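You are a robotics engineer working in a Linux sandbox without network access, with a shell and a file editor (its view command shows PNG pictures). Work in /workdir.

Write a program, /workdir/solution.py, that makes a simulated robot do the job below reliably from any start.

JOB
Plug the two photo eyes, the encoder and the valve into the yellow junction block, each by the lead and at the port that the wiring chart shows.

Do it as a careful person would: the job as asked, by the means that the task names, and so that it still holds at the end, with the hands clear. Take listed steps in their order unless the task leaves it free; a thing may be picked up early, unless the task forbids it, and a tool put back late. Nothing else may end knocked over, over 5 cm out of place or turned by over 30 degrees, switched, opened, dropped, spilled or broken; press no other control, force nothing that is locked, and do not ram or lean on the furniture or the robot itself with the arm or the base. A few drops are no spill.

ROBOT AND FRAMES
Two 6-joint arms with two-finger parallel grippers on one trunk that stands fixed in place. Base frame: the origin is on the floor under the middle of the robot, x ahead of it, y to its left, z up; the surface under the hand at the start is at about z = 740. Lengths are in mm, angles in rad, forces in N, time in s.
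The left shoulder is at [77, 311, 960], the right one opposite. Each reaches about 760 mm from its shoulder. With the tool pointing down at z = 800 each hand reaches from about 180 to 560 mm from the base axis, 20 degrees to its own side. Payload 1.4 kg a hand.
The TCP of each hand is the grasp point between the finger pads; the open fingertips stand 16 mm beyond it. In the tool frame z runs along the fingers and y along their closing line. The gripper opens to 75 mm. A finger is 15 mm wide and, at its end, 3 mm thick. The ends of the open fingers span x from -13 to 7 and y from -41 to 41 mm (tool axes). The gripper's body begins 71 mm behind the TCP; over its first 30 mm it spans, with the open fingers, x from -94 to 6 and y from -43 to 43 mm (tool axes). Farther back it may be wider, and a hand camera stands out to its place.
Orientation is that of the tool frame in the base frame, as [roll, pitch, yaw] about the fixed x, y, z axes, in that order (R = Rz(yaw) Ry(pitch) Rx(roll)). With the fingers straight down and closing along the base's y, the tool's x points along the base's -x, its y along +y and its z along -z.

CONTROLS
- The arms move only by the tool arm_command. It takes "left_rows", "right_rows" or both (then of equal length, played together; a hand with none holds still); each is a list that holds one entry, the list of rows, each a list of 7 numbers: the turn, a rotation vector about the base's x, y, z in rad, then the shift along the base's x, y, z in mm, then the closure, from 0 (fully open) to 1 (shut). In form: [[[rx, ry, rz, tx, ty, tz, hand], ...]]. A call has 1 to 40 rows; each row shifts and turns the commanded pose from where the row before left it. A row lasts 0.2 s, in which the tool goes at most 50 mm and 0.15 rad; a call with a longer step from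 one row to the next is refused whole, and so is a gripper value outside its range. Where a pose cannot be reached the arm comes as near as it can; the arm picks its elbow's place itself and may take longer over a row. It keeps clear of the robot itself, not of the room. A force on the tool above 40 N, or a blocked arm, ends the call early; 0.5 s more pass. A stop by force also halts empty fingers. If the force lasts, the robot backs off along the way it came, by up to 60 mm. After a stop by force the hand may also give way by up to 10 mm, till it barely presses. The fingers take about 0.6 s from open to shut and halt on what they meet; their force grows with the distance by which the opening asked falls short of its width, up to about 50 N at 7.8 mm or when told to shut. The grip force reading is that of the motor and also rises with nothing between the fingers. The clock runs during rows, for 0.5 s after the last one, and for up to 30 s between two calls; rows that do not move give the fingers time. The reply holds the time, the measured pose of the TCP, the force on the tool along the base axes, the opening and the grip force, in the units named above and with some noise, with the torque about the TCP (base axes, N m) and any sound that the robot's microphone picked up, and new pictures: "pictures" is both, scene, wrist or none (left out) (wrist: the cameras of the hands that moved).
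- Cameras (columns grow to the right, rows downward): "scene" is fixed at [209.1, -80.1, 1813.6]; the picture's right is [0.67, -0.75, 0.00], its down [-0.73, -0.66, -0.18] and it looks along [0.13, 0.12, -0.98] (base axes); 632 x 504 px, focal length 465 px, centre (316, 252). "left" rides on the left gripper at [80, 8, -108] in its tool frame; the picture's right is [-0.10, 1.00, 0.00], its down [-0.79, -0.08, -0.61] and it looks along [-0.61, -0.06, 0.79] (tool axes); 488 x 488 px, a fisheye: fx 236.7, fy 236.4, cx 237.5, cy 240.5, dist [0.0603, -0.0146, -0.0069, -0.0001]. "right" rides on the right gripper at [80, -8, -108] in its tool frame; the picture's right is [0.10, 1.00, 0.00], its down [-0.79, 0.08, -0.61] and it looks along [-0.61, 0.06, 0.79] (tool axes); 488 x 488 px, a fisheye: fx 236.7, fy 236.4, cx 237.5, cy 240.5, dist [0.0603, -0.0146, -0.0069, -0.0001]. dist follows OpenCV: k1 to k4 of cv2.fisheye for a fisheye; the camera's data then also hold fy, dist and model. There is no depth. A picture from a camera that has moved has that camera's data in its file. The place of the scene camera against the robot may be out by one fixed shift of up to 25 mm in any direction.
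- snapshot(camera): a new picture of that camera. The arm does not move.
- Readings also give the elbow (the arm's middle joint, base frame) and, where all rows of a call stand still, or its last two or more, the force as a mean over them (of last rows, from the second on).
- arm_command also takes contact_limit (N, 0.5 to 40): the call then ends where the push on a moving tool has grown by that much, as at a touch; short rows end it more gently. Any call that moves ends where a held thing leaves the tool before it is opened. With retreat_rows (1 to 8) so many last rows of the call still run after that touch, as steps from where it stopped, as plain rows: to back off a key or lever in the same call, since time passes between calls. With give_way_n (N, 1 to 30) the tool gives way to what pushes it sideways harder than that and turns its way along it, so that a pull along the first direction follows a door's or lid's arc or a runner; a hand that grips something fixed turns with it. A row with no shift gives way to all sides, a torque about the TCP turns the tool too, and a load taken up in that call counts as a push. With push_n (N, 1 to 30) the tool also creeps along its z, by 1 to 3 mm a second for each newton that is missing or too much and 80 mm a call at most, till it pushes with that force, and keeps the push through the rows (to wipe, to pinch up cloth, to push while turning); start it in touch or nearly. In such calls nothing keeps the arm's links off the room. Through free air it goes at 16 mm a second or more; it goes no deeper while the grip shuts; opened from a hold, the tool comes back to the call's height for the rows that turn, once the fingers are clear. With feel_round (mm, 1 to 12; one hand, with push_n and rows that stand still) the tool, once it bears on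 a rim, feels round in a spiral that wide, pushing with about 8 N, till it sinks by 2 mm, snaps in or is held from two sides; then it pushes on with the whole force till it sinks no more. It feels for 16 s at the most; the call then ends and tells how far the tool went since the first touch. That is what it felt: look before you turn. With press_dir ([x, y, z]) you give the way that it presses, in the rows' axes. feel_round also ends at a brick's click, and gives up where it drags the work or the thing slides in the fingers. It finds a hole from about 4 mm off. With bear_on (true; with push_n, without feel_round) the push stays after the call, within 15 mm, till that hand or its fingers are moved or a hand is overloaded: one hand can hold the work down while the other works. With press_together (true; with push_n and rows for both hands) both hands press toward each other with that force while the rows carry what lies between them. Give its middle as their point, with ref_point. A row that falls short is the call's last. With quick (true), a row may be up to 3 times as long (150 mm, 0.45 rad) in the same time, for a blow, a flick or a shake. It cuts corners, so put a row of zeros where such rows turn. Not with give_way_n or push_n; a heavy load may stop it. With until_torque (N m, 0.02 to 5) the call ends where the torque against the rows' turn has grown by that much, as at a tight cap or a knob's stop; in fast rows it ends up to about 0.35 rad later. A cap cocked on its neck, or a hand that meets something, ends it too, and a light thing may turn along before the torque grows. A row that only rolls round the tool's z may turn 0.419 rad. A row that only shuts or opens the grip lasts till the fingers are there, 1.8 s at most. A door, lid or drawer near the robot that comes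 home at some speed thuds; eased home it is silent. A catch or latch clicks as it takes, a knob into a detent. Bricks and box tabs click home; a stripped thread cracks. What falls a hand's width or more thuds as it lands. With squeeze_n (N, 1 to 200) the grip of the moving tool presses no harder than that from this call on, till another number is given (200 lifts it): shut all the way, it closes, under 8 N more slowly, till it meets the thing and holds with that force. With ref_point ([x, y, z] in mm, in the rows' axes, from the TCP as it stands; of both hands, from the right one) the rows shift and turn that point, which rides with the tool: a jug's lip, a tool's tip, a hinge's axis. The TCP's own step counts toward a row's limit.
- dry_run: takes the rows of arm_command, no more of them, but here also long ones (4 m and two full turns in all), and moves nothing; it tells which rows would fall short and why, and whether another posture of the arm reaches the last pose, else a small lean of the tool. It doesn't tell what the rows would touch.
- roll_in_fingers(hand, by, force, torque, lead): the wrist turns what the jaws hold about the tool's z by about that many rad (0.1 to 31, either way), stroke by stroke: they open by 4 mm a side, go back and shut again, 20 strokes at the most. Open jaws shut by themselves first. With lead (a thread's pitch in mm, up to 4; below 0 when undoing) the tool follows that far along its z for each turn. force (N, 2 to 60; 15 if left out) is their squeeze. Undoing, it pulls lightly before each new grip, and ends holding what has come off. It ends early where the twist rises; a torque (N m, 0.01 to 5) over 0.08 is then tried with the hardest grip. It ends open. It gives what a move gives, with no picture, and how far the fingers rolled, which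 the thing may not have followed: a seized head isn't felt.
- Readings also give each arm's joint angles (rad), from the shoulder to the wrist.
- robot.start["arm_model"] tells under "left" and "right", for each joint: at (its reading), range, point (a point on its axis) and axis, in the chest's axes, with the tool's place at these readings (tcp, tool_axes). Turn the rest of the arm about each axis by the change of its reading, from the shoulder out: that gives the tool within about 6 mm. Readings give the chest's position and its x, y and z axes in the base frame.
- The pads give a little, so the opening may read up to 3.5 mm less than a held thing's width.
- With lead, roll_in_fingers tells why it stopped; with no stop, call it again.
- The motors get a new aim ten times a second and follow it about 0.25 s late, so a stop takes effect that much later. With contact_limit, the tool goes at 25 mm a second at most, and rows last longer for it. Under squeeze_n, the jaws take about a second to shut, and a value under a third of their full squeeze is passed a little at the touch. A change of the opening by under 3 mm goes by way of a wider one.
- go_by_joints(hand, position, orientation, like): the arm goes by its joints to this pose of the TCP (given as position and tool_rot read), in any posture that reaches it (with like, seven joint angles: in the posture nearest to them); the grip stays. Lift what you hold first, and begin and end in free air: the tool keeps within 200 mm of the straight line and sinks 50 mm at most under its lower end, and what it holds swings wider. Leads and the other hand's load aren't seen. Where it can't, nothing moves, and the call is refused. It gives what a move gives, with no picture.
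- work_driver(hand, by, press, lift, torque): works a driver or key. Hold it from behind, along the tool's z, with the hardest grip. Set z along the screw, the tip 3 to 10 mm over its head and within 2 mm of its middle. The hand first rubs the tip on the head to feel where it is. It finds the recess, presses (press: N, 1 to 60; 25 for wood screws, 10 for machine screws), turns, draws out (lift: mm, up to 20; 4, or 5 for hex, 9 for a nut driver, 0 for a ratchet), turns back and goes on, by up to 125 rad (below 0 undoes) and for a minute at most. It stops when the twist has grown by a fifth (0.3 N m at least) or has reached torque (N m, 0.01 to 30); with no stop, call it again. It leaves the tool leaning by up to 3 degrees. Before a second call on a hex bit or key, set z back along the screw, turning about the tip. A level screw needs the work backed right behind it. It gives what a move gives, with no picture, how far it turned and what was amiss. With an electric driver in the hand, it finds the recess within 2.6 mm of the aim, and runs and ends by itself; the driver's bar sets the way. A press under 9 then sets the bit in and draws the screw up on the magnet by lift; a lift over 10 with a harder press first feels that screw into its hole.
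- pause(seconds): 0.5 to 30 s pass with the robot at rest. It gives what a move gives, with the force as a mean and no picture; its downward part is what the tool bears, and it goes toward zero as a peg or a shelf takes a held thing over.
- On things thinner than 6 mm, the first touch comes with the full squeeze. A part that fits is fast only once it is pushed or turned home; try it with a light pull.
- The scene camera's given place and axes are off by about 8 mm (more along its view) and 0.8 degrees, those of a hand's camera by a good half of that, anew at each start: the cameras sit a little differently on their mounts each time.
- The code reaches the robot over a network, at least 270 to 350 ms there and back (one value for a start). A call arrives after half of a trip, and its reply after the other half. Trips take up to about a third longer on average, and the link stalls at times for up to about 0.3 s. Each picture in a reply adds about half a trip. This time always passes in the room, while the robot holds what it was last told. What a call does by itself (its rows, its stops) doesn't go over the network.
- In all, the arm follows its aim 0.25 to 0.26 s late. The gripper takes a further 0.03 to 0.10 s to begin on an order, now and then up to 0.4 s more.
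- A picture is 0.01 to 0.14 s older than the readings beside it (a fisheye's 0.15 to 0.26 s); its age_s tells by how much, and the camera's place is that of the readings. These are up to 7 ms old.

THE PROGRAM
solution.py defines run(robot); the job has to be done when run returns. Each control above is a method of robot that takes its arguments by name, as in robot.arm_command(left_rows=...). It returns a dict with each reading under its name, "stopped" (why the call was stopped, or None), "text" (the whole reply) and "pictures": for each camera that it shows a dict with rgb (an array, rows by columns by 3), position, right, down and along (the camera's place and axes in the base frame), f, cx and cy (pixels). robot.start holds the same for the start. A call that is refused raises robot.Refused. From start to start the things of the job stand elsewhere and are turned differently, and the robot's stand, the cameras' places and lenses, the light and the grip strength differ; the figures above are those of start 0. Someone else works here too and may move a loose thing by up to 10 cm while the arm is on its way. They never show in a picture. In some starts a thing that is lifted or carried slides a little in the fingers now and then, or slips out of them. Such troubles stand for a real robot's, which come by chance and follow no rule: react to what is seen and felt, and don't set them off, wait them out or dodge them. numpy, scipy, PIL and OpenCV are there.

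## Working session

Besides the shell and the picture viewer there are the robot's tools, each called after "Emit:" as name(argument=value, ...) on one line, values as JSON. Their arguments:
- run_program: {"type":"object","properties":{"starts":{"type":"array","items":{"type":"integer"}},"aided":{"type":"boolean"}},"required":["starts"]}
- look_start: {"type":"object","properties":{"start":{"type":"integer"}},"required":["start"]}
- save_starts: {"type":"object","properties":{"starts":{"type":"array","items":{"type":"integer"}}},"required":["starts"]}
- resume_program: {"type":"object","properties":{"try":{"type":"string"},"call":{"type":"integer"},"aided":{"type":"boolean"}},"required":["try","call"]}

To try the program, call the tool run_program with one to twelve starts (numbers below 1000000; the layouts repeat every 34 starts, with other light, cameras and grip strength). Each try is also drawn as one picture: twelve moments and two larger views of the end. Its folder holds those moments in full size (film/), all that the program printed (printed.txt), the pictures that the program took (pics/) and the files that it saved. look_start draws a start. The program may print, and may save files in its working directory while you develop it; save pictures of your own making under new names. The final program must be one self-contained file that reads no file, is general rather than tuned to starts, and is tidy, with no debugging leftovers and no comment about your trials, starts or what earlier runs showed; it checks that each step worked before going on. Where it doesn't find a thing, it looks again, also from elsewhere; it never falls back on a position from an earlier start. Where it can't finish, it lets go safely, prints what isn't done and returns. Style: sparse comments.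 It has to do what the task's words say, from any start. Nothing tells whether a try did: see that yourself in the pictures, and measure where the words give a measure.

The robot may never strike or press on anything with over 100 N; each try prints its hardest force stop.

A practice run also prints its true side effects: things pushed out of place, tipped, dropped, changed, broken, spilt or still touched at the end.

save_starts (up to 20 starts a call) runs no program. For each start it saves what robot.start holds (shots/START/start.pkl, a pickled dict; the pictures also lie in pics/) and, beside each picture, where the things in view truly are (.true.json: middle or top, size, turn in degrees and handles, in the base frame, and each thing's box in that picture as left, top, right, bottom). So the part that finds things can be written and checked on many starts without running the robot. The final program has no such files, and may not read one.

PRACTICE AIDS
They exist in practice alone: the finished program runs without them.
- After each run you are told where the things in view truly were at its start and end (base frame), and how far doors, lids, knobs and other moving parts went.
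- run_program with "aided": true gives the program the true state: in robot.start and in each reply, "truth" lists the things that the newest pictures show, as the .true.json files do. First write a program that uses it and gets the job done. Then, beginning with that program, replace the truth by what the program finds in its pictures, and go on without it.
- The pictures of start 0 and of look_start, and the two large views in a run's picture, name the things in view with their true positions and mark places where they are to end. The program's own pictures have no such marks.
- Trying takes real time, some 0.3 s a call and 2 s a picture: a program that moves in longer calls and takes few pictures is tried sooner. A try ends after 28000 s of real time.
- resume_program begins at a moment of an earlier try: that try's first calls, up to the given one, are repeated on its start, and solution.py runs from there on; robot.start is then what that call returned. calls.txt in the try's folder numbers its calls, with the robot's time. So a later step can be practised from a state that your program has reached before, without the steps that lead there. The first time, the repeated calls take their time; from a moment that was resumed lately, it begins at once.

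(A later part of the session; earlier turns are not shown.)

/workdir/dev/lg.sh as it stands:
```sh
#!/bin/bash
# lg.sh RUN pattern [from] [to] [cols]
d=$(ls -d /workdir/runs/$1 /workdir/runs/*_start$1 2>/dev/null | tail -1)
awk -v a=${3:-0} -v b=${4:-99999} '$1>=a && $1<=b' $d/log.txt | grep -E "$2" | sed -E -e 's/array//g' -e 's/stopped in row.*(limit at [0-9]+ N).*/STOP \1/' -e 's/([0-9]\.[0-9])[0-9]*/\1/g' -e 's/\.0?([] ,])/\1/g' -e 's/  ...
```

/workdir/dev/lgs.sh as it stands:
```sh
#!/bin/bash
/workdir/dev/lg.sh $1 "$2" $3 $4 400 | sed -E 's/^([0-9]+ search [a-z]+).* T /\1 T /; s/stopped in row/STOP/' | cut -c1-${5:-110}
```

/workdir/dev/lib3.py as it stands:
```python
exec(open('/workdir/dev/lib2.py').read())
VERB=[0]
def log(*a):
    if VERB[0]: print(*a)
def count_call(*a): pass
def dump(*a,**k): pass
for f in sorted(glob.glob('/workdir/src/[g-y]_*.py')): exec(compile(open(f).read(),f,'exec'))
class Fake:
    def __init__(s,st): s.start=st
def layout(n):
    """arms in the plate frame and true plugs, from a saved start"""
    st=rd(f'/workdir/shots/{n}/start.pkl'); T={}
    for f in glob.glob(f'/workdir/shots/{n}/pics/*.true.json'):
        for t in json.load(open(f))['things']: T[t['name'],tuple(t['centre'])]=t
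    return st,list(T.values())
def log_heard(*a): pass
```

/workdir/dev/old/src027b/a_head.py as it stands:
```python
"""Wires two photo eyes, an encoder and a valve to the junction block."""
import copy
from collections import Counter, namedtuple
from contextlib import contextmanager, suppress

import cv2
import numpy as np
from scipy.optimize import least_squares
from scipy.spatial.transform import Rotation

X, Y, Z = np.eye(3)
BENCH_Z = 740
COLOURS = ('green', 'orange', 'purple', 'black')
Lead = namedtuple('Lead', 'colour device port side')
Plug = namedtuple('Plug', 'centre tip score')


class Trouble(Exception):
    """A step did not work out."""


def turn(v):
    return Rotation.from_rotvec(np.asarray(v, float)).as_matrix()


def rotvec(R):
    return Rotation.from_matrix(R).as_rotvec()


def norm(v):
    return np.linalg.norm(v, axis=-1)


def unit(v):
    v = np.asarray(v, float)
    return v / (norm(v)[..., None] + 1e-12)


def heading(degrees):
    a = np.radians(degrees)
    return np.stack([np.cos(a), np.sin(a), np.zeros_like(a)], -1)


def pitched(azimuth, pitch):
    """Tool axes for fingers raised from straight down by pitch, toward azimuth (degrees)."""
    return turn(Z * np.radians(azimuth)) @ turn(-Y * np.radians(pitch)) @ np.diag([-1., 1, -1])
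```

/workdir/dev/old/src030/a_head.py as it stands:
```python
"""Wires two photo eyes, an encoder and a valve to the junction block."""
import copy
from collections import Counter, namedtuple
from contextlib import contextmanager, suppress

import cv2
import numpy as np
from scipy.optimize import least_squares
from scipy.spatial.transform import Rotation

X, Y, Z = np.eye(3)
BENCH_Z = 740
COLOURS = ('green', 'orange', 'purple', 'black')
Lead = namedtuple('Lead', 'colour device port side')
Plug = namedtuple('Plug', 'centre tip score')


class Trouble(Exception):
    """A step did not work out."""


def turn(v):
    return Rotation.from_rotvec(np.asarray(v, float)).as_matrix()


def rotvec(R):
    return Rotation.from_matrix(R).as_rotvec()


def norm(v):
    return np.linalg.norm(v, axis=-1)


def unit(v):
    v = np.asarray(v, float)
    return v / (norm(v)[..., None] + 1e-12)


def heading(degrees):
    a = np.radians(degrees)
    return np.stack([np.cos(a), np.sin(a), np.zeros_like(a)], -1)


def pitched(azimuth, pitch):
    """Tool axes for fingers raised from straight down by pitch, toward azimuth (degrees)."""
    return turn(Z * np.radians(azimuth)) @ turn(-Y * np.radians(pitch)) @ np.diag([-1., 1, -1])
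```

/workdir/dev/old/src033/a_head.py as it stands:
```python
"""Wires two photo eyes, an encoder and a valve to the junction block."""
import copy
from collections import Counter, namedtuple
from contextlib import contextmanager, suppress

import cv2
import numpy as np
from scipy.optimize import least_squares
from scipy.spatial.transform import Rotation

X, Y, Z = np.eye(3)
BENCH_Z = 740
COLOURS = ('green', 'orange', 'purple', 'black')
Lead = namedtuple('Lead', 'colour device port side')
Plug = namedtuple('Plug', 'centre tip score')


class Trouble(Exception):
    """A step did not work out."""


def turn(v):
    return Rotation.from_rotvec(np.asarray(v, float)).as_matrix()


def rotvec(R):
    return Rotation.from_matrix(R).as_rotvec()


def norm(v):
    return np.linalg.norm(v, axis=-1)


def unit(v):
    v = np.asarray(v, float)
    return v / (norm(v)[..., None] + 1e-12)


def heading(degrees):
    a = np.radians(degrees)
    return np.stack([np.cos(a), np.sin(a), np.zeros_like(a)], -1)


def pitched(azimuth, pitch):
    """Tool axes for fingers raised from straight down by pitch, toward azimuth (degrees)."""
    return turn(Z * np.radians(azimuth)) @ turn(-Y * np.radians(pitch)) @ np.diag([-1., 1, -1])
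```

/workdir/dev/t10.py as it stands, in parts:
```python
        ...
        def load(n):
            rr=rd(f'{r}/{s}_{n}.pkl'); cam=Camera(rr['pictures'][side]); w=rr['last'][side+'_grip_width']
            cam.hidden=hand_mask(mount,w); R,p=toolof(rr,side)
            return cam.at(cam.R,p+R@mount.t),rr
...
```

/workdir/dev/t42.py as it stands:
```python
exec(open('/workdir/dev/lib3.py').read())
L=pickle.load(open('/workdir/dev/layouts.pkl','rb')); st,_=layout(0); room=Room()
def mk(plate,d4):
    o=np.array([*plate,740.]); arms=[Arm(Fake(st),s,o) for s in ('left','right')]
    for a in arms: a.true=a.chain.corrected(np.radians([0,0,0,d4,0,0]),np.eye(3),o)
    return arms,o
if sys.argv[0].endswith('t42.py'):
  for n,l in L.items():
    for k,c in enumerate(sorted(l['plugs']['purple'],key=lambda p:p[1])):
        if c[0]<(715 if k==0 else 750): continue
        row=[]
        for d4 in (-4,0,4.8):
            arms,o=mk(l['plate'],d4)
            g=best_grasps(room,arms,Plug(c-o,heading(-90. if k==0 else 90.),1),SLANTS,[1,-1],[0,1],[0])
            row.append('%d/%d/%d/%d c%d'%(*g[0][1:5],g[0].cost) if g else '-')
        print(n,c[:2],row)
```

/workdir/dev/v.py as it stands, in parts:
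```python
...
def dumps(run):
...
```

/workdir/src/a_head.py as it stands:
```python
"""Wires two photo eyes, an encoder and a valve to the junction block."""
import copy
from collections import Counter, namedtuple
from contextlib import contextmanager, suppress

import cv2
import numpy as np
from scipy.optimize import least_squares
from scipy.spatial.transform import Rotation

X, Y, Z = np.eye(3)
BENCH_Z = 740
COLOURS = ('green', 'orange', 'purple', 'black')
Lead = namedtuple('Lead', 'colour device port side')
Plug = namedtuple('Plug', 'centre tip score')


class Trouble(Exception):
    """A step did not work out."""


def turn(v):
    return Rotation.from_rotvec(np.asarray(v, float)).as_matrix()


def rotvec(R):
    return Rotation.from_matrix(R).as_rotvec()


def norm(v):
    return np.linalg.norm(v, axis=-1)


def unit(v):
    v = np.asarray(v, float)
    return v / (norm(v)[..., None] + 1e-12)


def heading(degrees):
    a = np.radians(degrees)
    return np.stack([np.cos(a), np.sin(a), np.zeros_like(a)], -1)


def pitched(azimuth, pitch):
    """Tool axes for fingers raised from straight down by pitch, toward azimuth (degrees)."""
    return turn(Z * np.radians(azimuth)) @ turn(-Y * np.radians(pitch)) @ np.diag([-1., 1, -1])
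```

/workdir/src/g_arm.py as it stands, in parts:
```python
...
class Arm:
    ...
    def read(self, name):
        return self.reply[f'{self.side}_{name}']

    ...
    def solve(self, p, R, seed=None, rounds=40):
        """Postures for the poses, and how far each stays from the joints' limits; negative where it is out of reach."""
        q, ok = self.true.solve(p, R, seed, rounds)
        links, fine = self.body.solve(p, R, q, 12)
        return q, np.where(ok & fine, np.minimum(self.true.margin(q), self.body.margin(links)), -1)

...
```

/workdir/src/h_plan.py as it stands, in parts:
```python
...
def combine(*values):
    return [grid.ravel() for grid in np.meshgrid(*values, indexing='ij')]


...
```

```bash
cd /workdir; cat dev/x_c1.py; cat dev/chart_track.py | head -30; grep -n "def unpin" -A28 dev/old/src027b/j_job.py; grep -n "def swing" -A22 dev/old/src027b/h_plan.py; ls dev/old
```

```text
def wire(self):
    room = self.room
    lead = next(l for l in room.leads if l.colour == 'purple')
    ends = self.survey([lead])[lead]
    corner, other = sorted(room.foot, key=lambda c: abs(c[1]))
    out = unit(corner - other); side = np.sign(out[1]); back = np.cross(out, Z) * side
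    holder, puller = self.arms if side > 0 else self.arms[::-1]
    front = min(ends, key=lambda c: c @ out)
    plug, _ = self.search('purple', front[1], 240)
    end = np.array([215, -380 * side, 7.])
    plug, grasp, held, rest = self.take('purple', plug, lambda at: plan_slide(room, [puller], at, end, lambda g: 60 * (g.flip < 0) + abs(g.slant - 88)))
    say('picked', DEV['call'])
    bearing = np.degrees(np.arctan2(back[1], back[0]))
    R = np.array([pitched(bearing, pitch) for pitch in range(45, 75, 5)])
    p = corner - 52 * out + 60 * (Z + .58 * back) - 5 * back - 16 * R[..., 2]
    k = (holder.solve(p, R)[1] >= .03).argmax(); p, R = p[k], R[k]
    holder.width = 70
    holder.travel(holder.solve(p - 110 * R[:, 2], R)[0], room)
    dump('brace', holder, holder.look())
    holder.line(p, R, 10)
    dump('brace', holder, holder.look()); log('brace', holder.pose[0] - p, holder.read('force'), k)
    say('braced')
    pivot = corner - 70 * out; r0 = norm(plug.centre - pivot)
    def pose(al, r, z, lean):
        d = -back * np.cos(np.radians(al)) + out * np.sin(np.radians(al))
        return grasp._replace(lean=-side * lean, skew=0).pose(Plug(pivot + r * d + z * Z, d, 1))[:2]
    way = [pose(-60, r0 - 35, 80, 20), pose(-30, r0 - 35, 95, 35), pose(-5, r0 - 35, 95, 50), pose(ALPHA, r0 - 35, 95, 60)]
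    q = puller.q; path = []
    for pp, RR in way:
        q = puller.nearest(pp, RR, q); path.append(q)
    puller.play(path, 25)
    dump('brace', holder, holder.look()); log('swung', puller.pose[0] - way[-1][0], puller.read('force'))
    for r in range(0, 200, 25):
        pp, RR = pose(ALPHA, r0 + r, 95 + r / 8, 60 - r / 10)
        puller.line(pp, RR, 10)
        f = np.array(puller.read('force'))
        dump('brace', holder, holder.look()); log('pull', r, puller.pose[0] - pp, f, holder.pose[0] - p, holder.read('force'), puller.read('grip_width'))
        if norm(f) > 25:
            break
    say('pulled')
Job.wire = wire
ALPHA = 22
_run = run
def run(robot):
    job = Job(robot); DEV['job'] = job
    job.find_plate(); job.read_wiring()
    try:
        job.wire()
    except Trouble as t:
        say(t)
exec(open('/workdir/dev/v.py').read().split("if __name__")[0])
for r in sys.argv[1:]:
    last=None; o=[]
    for d in dumps(findrun(r)):
        for t in d['truth'] or []:
            if 'chart' in t['name']:
                v=(*map(int,t['centre'][:2]),int(t['yaw']),t['tilt'])
                if v!=last: o.append((d['call'],v)); last=v
    print(r,o[:8])
375:    def unpin(self, lead, pivot, centre):
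376-        """Draws a lead forward from under the chart."""
377-        end = pivot + norm(centre - pivot) * heading(102 * np.sign(centre[1] - pivot[1])) + 7 * Z
378-        say(lead.colour, 'pinned', pivot, centre)  # dev
379-        self.carry(lead.colour, centre[1], end, lambda at: swing(at, pivot))
380-
381-    def slide_out(self, lead, leading, trailing, waiting):
382-        """Draws a lead lengthwise to its device's side, so that its trailing plug comes to lie before the block."""
383-        start = np.array([LANE_START[0] + waiting * LANE_GAP, LANE_START[1] * lead.side, 7.])
384-        end = np.array([*LANE_ENDS[is_outer(lead, self.room.leads)], 7.]) * [1, lead.side, 1]
385-        self.carry(lead.colour, leading[1], end, lambda centre: sweep(centre, trailing, start, lead.side))
386-
387-    def connect(self, lead, name, y):
388-        """Brings a plug of a lead into the named socket; of two loose ones, that near this y."""
389-        colour, others = lead.colour, set(COLOURS) - {lead.colour}
390-        stances = good_stances(self.room, self.arms, name)
391-        anchor = next((SOCKETS[other] for other, seated in self.room.seated.items() if seated == colour), None)
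392-        for bias in self.attempts(5 if stances else 0):
393-            with self.guarded():
394-                plug, cams = self.search(colour, y, 240 if anchor is None else np.inf)
395-                _, grasp, held, rest = self.take(colour, plug, lambda at: plan_pick(self.room, self.arms, list(stances), at, lambda: resting_places(at, cams, others, SOCKETS[name], anchor), bias))
396-                if rest:
397-                    y = rest.centre[1]
398-                    self.set_down(grasp, held, rest)
399-                    if not turns_in_hand(grasp, stances):
400-                        self.let_go(grasp.arm)
401-                        say(colour, 'fetched')  # dev
402-                        continue
403-                    held = self.regrasp(grasp, colour, held, rest)
221:def swing(centre, pivot):
222-    """A low way for a plug that draws its cable taut and swings it forward about the pivot."""
223-    radius, side = norm((centre - pivot)[:2]), np.sign(centre[1] - pivot[1])
224-    bearings = np.degrees(np.arcsin(np.linspace(pivot[0] - centre[0], np.clip(pivot[0] - 135, 80, .8 * radius), 6) / radius))
225-    return pivot + (radius + np.linspace(0, 20, 6))[:, None] * heading(side * (90 + bearings)) + np.linspace(20, 50, 6)[:, None] * Z
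226-
227-
228-def plan_pick(room, arms, inserting, plug, resting, bias):
229-    """A grasp of the plug and, unless it will do for the socket, where to set the plug down."""
230-    def costs(grasp):
231-        if turns_in_hand(grasp, inserting):
232-            return place + ready[grasp.arm]
233-        return place + np.min([again, *(v + 30 for v in ready.values())], 0) + 30 + 100 * (norm(centres - plug.centre) < 50)
234-
235-    options = [(grasp.cost + bias(grasp), grasp, None) for grasp in best_grasps(room, inserting, plug, [SLANT], [1], [0], [-20, -10, 0, 10, 20])]
236-    if min([option[0] for option in options], default=np.inf) > 25:
237-        centres, tips, place = resting()
238-        k, leans = combine(np.argsort(place)[:120], np.arange(-20, 21, 10))
239-        centres, tips, place = centres[k], tips[k], place[k]
240-        ready = {arm: 1.5 * grasp_costs(room, arm, centres, tips, SLANT, 1, leans) for arm in inserting}
241-        again = np.min([grasp_costs(room, arm, centres, tips, 100, 1, leans) for arm in inserting], 0) + 45
242-        options += carries(room, arms, plug, Rest(centres, tips, leans), costs, bias)
243-    return cheapest(options)
alt1.py
solution025.py
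solution027.py
solution030.py
solution033.py
src016
src021
src024
src025
src026
src027
src027b
src030
src033
```

```bash
cd /workdir; for s in 12 23 26; do echo == $s; dev/lgs.sh 028_start$s 'plan|###|brace|pull|tail|!!|held' 0 100 230; done
```

```text
== 12
29 plan 10.8 left [88 1 -5 0 0 6.2] [215 380 95 0]
46 held [-0.6 -0.1 11.9] [1 0 0] 0.7 12.1
46 ### picked 46
50 brace [0.8 -1 0.5] [-1.2 -0.2 0.4] 0
50 ### braced
54 pull 0 [9.5 2.6 -4] [4.7 -0.9 -2.4] [0.7 -1 0.1] [-1.2 -0.1 1.7] 12.0
56 pull 25 [18.2 2.4 -3.3] [8.7 2.5 -2.3] [-0.4 -1.3 -0.1] [-4 0 5.7] 12.0
58 pull 50 [6.8 -2.3 -2.8] [10.8 -0.7 -3.9] [-2.4 -1.7 -0] [-5.7 -1 6.4] 12.0
60 pull 75 [-4.9 -1 0.6] [7.7 2.8 -2.6] [-2.7 -1.7 -0.1] [-5.1 -1.8 6.1] 12.0
62 pull 100 [1.1 -0 -0.6] [10.3 1.1 -3.4] [-5.5 -3.4 -1.3] [-6.3 -0.8 6.1] 12.0
64 pull 125 [9.2 1.7 -2] [11 1.3 -3.2] [-5.7 -3.5 -1.2] [-6.8 -2.1 6.9] 12.0
66 pull 150 [8.7 1 -3] [16.1 4.8 -3.2] [-6.2 -3.5 -1.5] [-8.2 -1 8.7] 12.0
67 !! left hand out of reach approached as far as the arm can: row 1 row 1: the arm would meet the robot's body; short by 5 mm and 0 rad
68 pull 175 [31.9 6.9 -6.6] [16.3 6.6 -3.6] [-6.4 -3.6 -1.4] [-9.7 -1.4 7.3] 12.0
68 ### pulled
== 23
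29 plan 45.6 right [102 1 20 0 0 28.7] [215 -380 -95 20]
46 held [2.1 0.4 14.5] [0.9 -0 -0.2] 0.6 12.7
46 ### picked 46
51 brace [0.6 -0.2 3] [-3 1.1 0] 4
51 ### braced
55 pull 0 [1.8 -1.3 -3] [2 1.3 -0.8] [0.7 -0.1 2.8] [-0.7 0.2 0.1] 12.7
57 pull 25 [9.7 -5.1 -1] [5.4 0.3 -2.7] [0.1 0.7 2.3] [-3.1 0.8 1.9] 12.7
59 pull 50 [21.1 -8.8 -2.6] [12.3 -3.7 -4] [-0.3 1.2 1.8] [-6.1 1.1 4.5] 12.7
60 !! right hand out of reach approached as far as the arm can: row 1 row 1: the arm would meet the other arm; short by 9 mm and 0 rad
61 pull 75 [44.2 -16.1 -6.4] [10.4 -2.9 -3.4] [-0.4 1.2 1.8] [-4.8 2.1 3.8] 12.7
62 !! right hand out of reach approached as far as the arm can: row 1 row 1: the arm would meet the other arm; short by 9 mm and 0 rad
63 pull 100 [67.5 -23.3 -9.8] [8.8 -2.5 -3.8] [-0.5 1.3 1.7] [-5.2 2.5 4.4] 12.7
64 !! right hand out of reach approached as far as the arm can: row 1 row 1: the arm would meet the other arm; short by 10 mm and 0 rad
65 pull 125 [91.2 -30.5 -13.2] [8.9 -2.6 -2.9] [-0.6 1.3 1.7] [-5.1 2.2 3.7] 12.7
66 !! right hand out of reach approached as far as the arm can: row 1 row 1: the arm would meet the other arm; short by 10 mm and 0 rad
67 pull 150 [114.6 -37.7 -16.5] [8.3 -2.3 -3.3] [-0.6 1.3 1.7] [-5.3 1.7 3.1] 12.7
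68 !! right hand out of reach approached as far as the arm can: row 1 row 1: the arm would meet the other arm; short by 10 mm and 0 rad
69 pull 175 [138.1 -44.9 -19.8] [8 -2.5 -2.7] [-0.7 1.3 1.7] [-4.8 2.3 3.6] 12.7
69 ### pulled
== 26
28 plan 42.3 left [88 1 -25 0 0 44] [215 380 95 -20]
44 held [0.9 -0 14.4] [1 0 0] 0.6 12.1
44 ### picked 44
49 brace [-0.5 -1.2 -2.1] [0.3 0.6 -1.2] 3
49 ### braced
53 pull 0 [17.1 5.8 -7.7] [7.6 2.1 -3.7] [-0.1 -1.9 -1.3] [-2.9 -1 3.5] 12.0
55 pull 25 [15 7.5 -11.4] [10.7 4.8 -5.4] [-1.5 -3.5 -0.8] [-7.7 -3.4 4.5] 12.0
57 pull 50 [6.6 2.1 -6.8] [12 6.5 -7.1] [-2.2 -4.2 -0.5] [-8.5 -3.4 7.4] 12.0
58 !! left hand out of reach approached as far as the arm can: row 2 row 2: the arm would meet the other arm; short by 5 mm and 0 rad
59 pull 75 [16.8 2.6 -3.1] [11.8 5.4 -6.2] [-2.3 -4.4 -0.5] [-8.5 -3.8 7] 12.0
60 !! left hand out of reach approached as far as the arm can: row 1 row 1: the arm would meet the other arm; short by 8 mm and 0 rad
61 pull 100 [36.3 8.6 -4.9] [10.6 4.3 -6.3] [-2.4 -4.3 -0.5] [-7.3 -3.6 7.8] 12.0
62 !! left hand out of reach approached as far as the arm can: row 1 row 1: the arm would meet the other arm; short by 9 mm and 0 rad
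63 pull 125 [57.5 15.3 -7.1] [10.9 5.6 -6.3] [-2.4 -4.3 -0.5] [-7.4 -3.1 6.6] 12.0
64 !! left hand out of reach approached as far as the arm can: row 1 row 1: the arm would meet the other arm; short by 9 mm and 0 rad
65 pull 150 [79.3 22.6 -9.5] [10.1 3.1 -5.3] [-2.4 -4.3 -0.5] [-8.2 -3.5 6.1] 12.0
66 !! left hand out of reach approached as far as the arm can: row 1 row 1: the arm would meet the other arm; short by 9 mm and 0 rad
67 pull 175 [102.2 30.4 -12.2] [8.6 3.6 -5.8] [-2.5 -4.2 -0.7] [-8 -2.9 5.8] 12.0
67 ### pulled
```

```bash
cd /workdir; python3 - <<'E'
import pickle
D=[]
with open('runs/028_start12/dumps.pkl','rb') as f:
    while True:
        try: D.append(pickle.load(f))
        except EOFError: break
print([(d['call'],d['tag']) for d in D if d['tag']=='brace'])
E
python3 dev/v.py 028_start12 3 2 90,120,410,340 48:- 50:- 54:- 58:- 62:- 68:-
```

```text
[(48, 'brace'), (50, 'brace'), (52, 'brace'), (54, 'brace'), (56, 'brace'), (58, 'brace'), (60, 'brace'), (62, 'brace'), (64, 'brace'), (66, 'brace'), (68, 'brace')]
```

View /workdir/view/a.png

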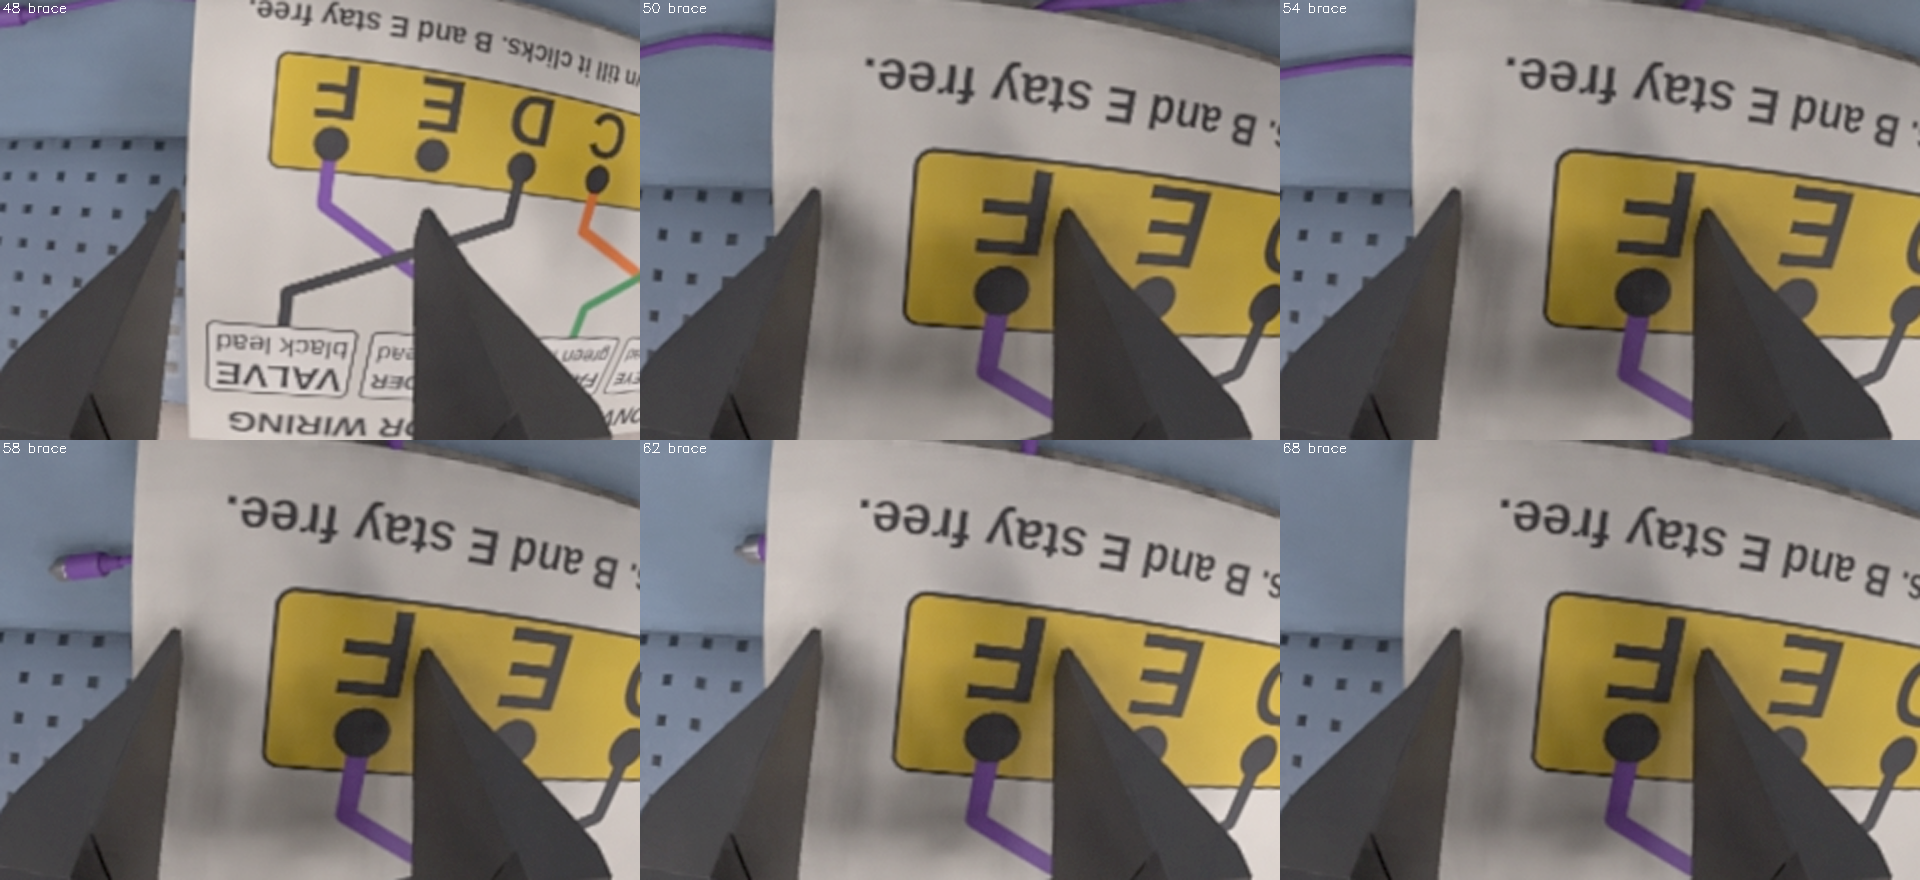

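```bash
cd /workdir; cat > dev/t74.py <<'E'
import sys; sys.argv=['x']
exec(open('/workdir/dev/t42.py').read())
cases={12:((343,-52),[[260.6,-126,0],[320,290,0]],(290,-259)),23:((441,0),[[279,153,0],[324,-264,0]],(337,282)),26:((435,17),[[260,-166,0],[322,250,0]],(308,-332))}
for n,(pl,foot,inner) in cases.items():
  for d4 in (-4,0,4.8):
    arms,o=mk(pl,d4); corner,other=np.array(foot,float); out=unit(corner-other); side=np.sign(out[1]); back=np.cross(out,Z)*side
    holder=arms[1 if side>0 else 0]
    res=[]
    for inset in (60,120,160,210):
        gap,az,pi=combine(np.arange(0,100,5.),np.arange(0,45,5.),np.arange(45,85,5.))
        R=np.array([pitched(a*side,p)@turn(Z*side*ROLL) for a,p in zip(az,pi)]) if (ROLL:=-np.pi/2) else 0
        p=corner-inset*out+32*(Z+.58*back)-gap[:,None]*back-16*R[...,2]
        q,m=holder.solve(p,R); ok=m>=.02
        c=np.where(ok,gap+az/3+pi/10,np.inf); k=c.argmin()
        cam=p[k]+R[k]@[84,0,-114]
        res.append('in%d gap%d az%d pi%d camy%d'%(inset,gap[k],az[k],pi[k],(cam-p[k])@out) if ok.any() else '-')
    print(n,d4,res)
E
OMP_NUM_THREADS=1 python3 dev/t74.py; for s in 12 23 26; do dev/lgs.sh 027_start$s 'plan|pinned|carried|miss|slip' 200 330 160 | head -6; done; python3 dev/chart_track.py 029_start12 029_start23 029_start26
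```

```text
12 -4 ['in60 gap0 az15 pi75 camy-96', 'in120 gap0 az0 pi75 camy-67', 'in160 gap0 az0 pi55 camy-69', 'in210 gap0 az0 pi45 camy-71']
12 0 ['in60 gap0 az10 pi75 camy-87', 'in120 gap0 az0 pi65 camy-68', 'in160 gap0 az0 pi50 camy-70', 'in210 gap0 az0 pi45 camy-71']
12 4.8 ['in60 gap0 az10 pi75 camy-87', 'in120 gap0 az0 pi65 camy-68', 'in160 gap0 az0 pi50 camy-70', 'in210 gap0 az0 pi45 camy-71']
23 -4 ['in60 gap45 az40 pi75 camy-131', 'in120 gap20 az40 pi75 camy-131', 'in160 gap10 az30 pi70 camy-120', 'in210 gap0 az20 pi75 camy-107']
23 0 ['in60 gap30 az40 pi75 camy-131', 'in120 gap5 az35 pi75 camy-126', 'in160 gap0 az25 pi70 camy-114', 'in210 gap0 az10 pi70 camy-90']
23 4.8 ['in60 gap30 az40 pi75 camy-131', 'in120 gap5 az35 pi75 camy-126', 'in160 gap0 az25 pi70 camy-114', 'in210 gap0 az10 pi70 camy-90']
26 -4 ['in60 gap25 az35 pi75 camy-124', 'in120 gap0 az35 pi75 camy-124', 'in160 gap0 az20 pi70 camy-103', 'in210 gap0 az10 pi70 camy-86']
26 0 ['in60 gap5 az40 pi75 camy-129', 'in120 gap0 az20 pi70 camy-103', 'in160 gap0 az10 pi70 camy-86', 'in210 gap0 az0 pi75 camy-66']
26 4.8 ['in60 gap5 az40 pi75 camy-129', 'in120 gap0 az20 pi70 camy-103', 'in160 gap0 az10 pi70 camy-86', 'in210 gap0 az0 pi75 camy-66']
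220 ### orange carried
234 plan 6.7 left [63 1 0 0 -10 6.7] None
287 plan 7 right [88 -1 0 0 0 0.8] [80 -558 -95 0]
313 ### purple carried
327 plan 42.9 right [63 1 20 0 0 44.9] [165 -60 90 0]
221 ### orange carried
235 plan 8.3 left [63 1 -5 0 0 8.3] None
288 plan 24.1 right [88 -1 20 0 0 21.6] [80 -558 -95 10]
313 ### purple carried
327 plan 16.3 right [63 1 0 0 0 16.3] None
330 plan 16.7 right [63 1 -10 0 10 16.7] None
243 plan 17.3 right [88 1 10 0 0 10.8] [125 -558 -95 10]
269 ### black carried
283 plan 25.4 right [88 -1 20 0 0 21.6] [80 -558 -95 10]
309 ### purple carried
323 plan 137.8 right [115 -1 5 0 0 138.1] [90 -140 90 0]
029_start12 [(3, (725, 21, -97, 0))]
029_start23 [(6, (839, -53, -84, 0)), (46, (864, -40, -84, 0)), (48, (864, -40, -85, 0)), (50, (865, -39, -85, 0)), (52, (848, 9, -82, 0)), (54, (845, 16, -82, 0)), (56, (840, 31, -83, 0)), (58, (834, 47, -83, 0))]
029_start26 [(2, (814, 40, -95, 0))]
```

```bash
cd /workdir; ls; wc -l src/*; cat build.sh
```

```text
__pycache__
build.sh
dev
pics
runs
shots
solution.py
src
start0
view
   48 src/a_head.py
   61 src/b_cam.py
  223 src/c_model.py
   40 src/d_plate.py
  101 src/e_see.py
  120 src/e_spot.py
   36 src/e_wiring.py
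   67 src/f_kin.py
  171 src/g_arm.py
  244 src/h_plan.py
  530 src/j_job.py
 1641 total
#!/bin/bash
# build.sh [dev|final] [extra file]
cd /workdir
if [ "$1" = final ]; then cat src/*.py | grep -v '# dev$' > solution.py; else cat src/a_head.py dev/devlog.py $(ls src/*.py | grep -v a_head) $2 > solution.py; fi
python3 -m py_compile solution.py && wc -l solution.py
```

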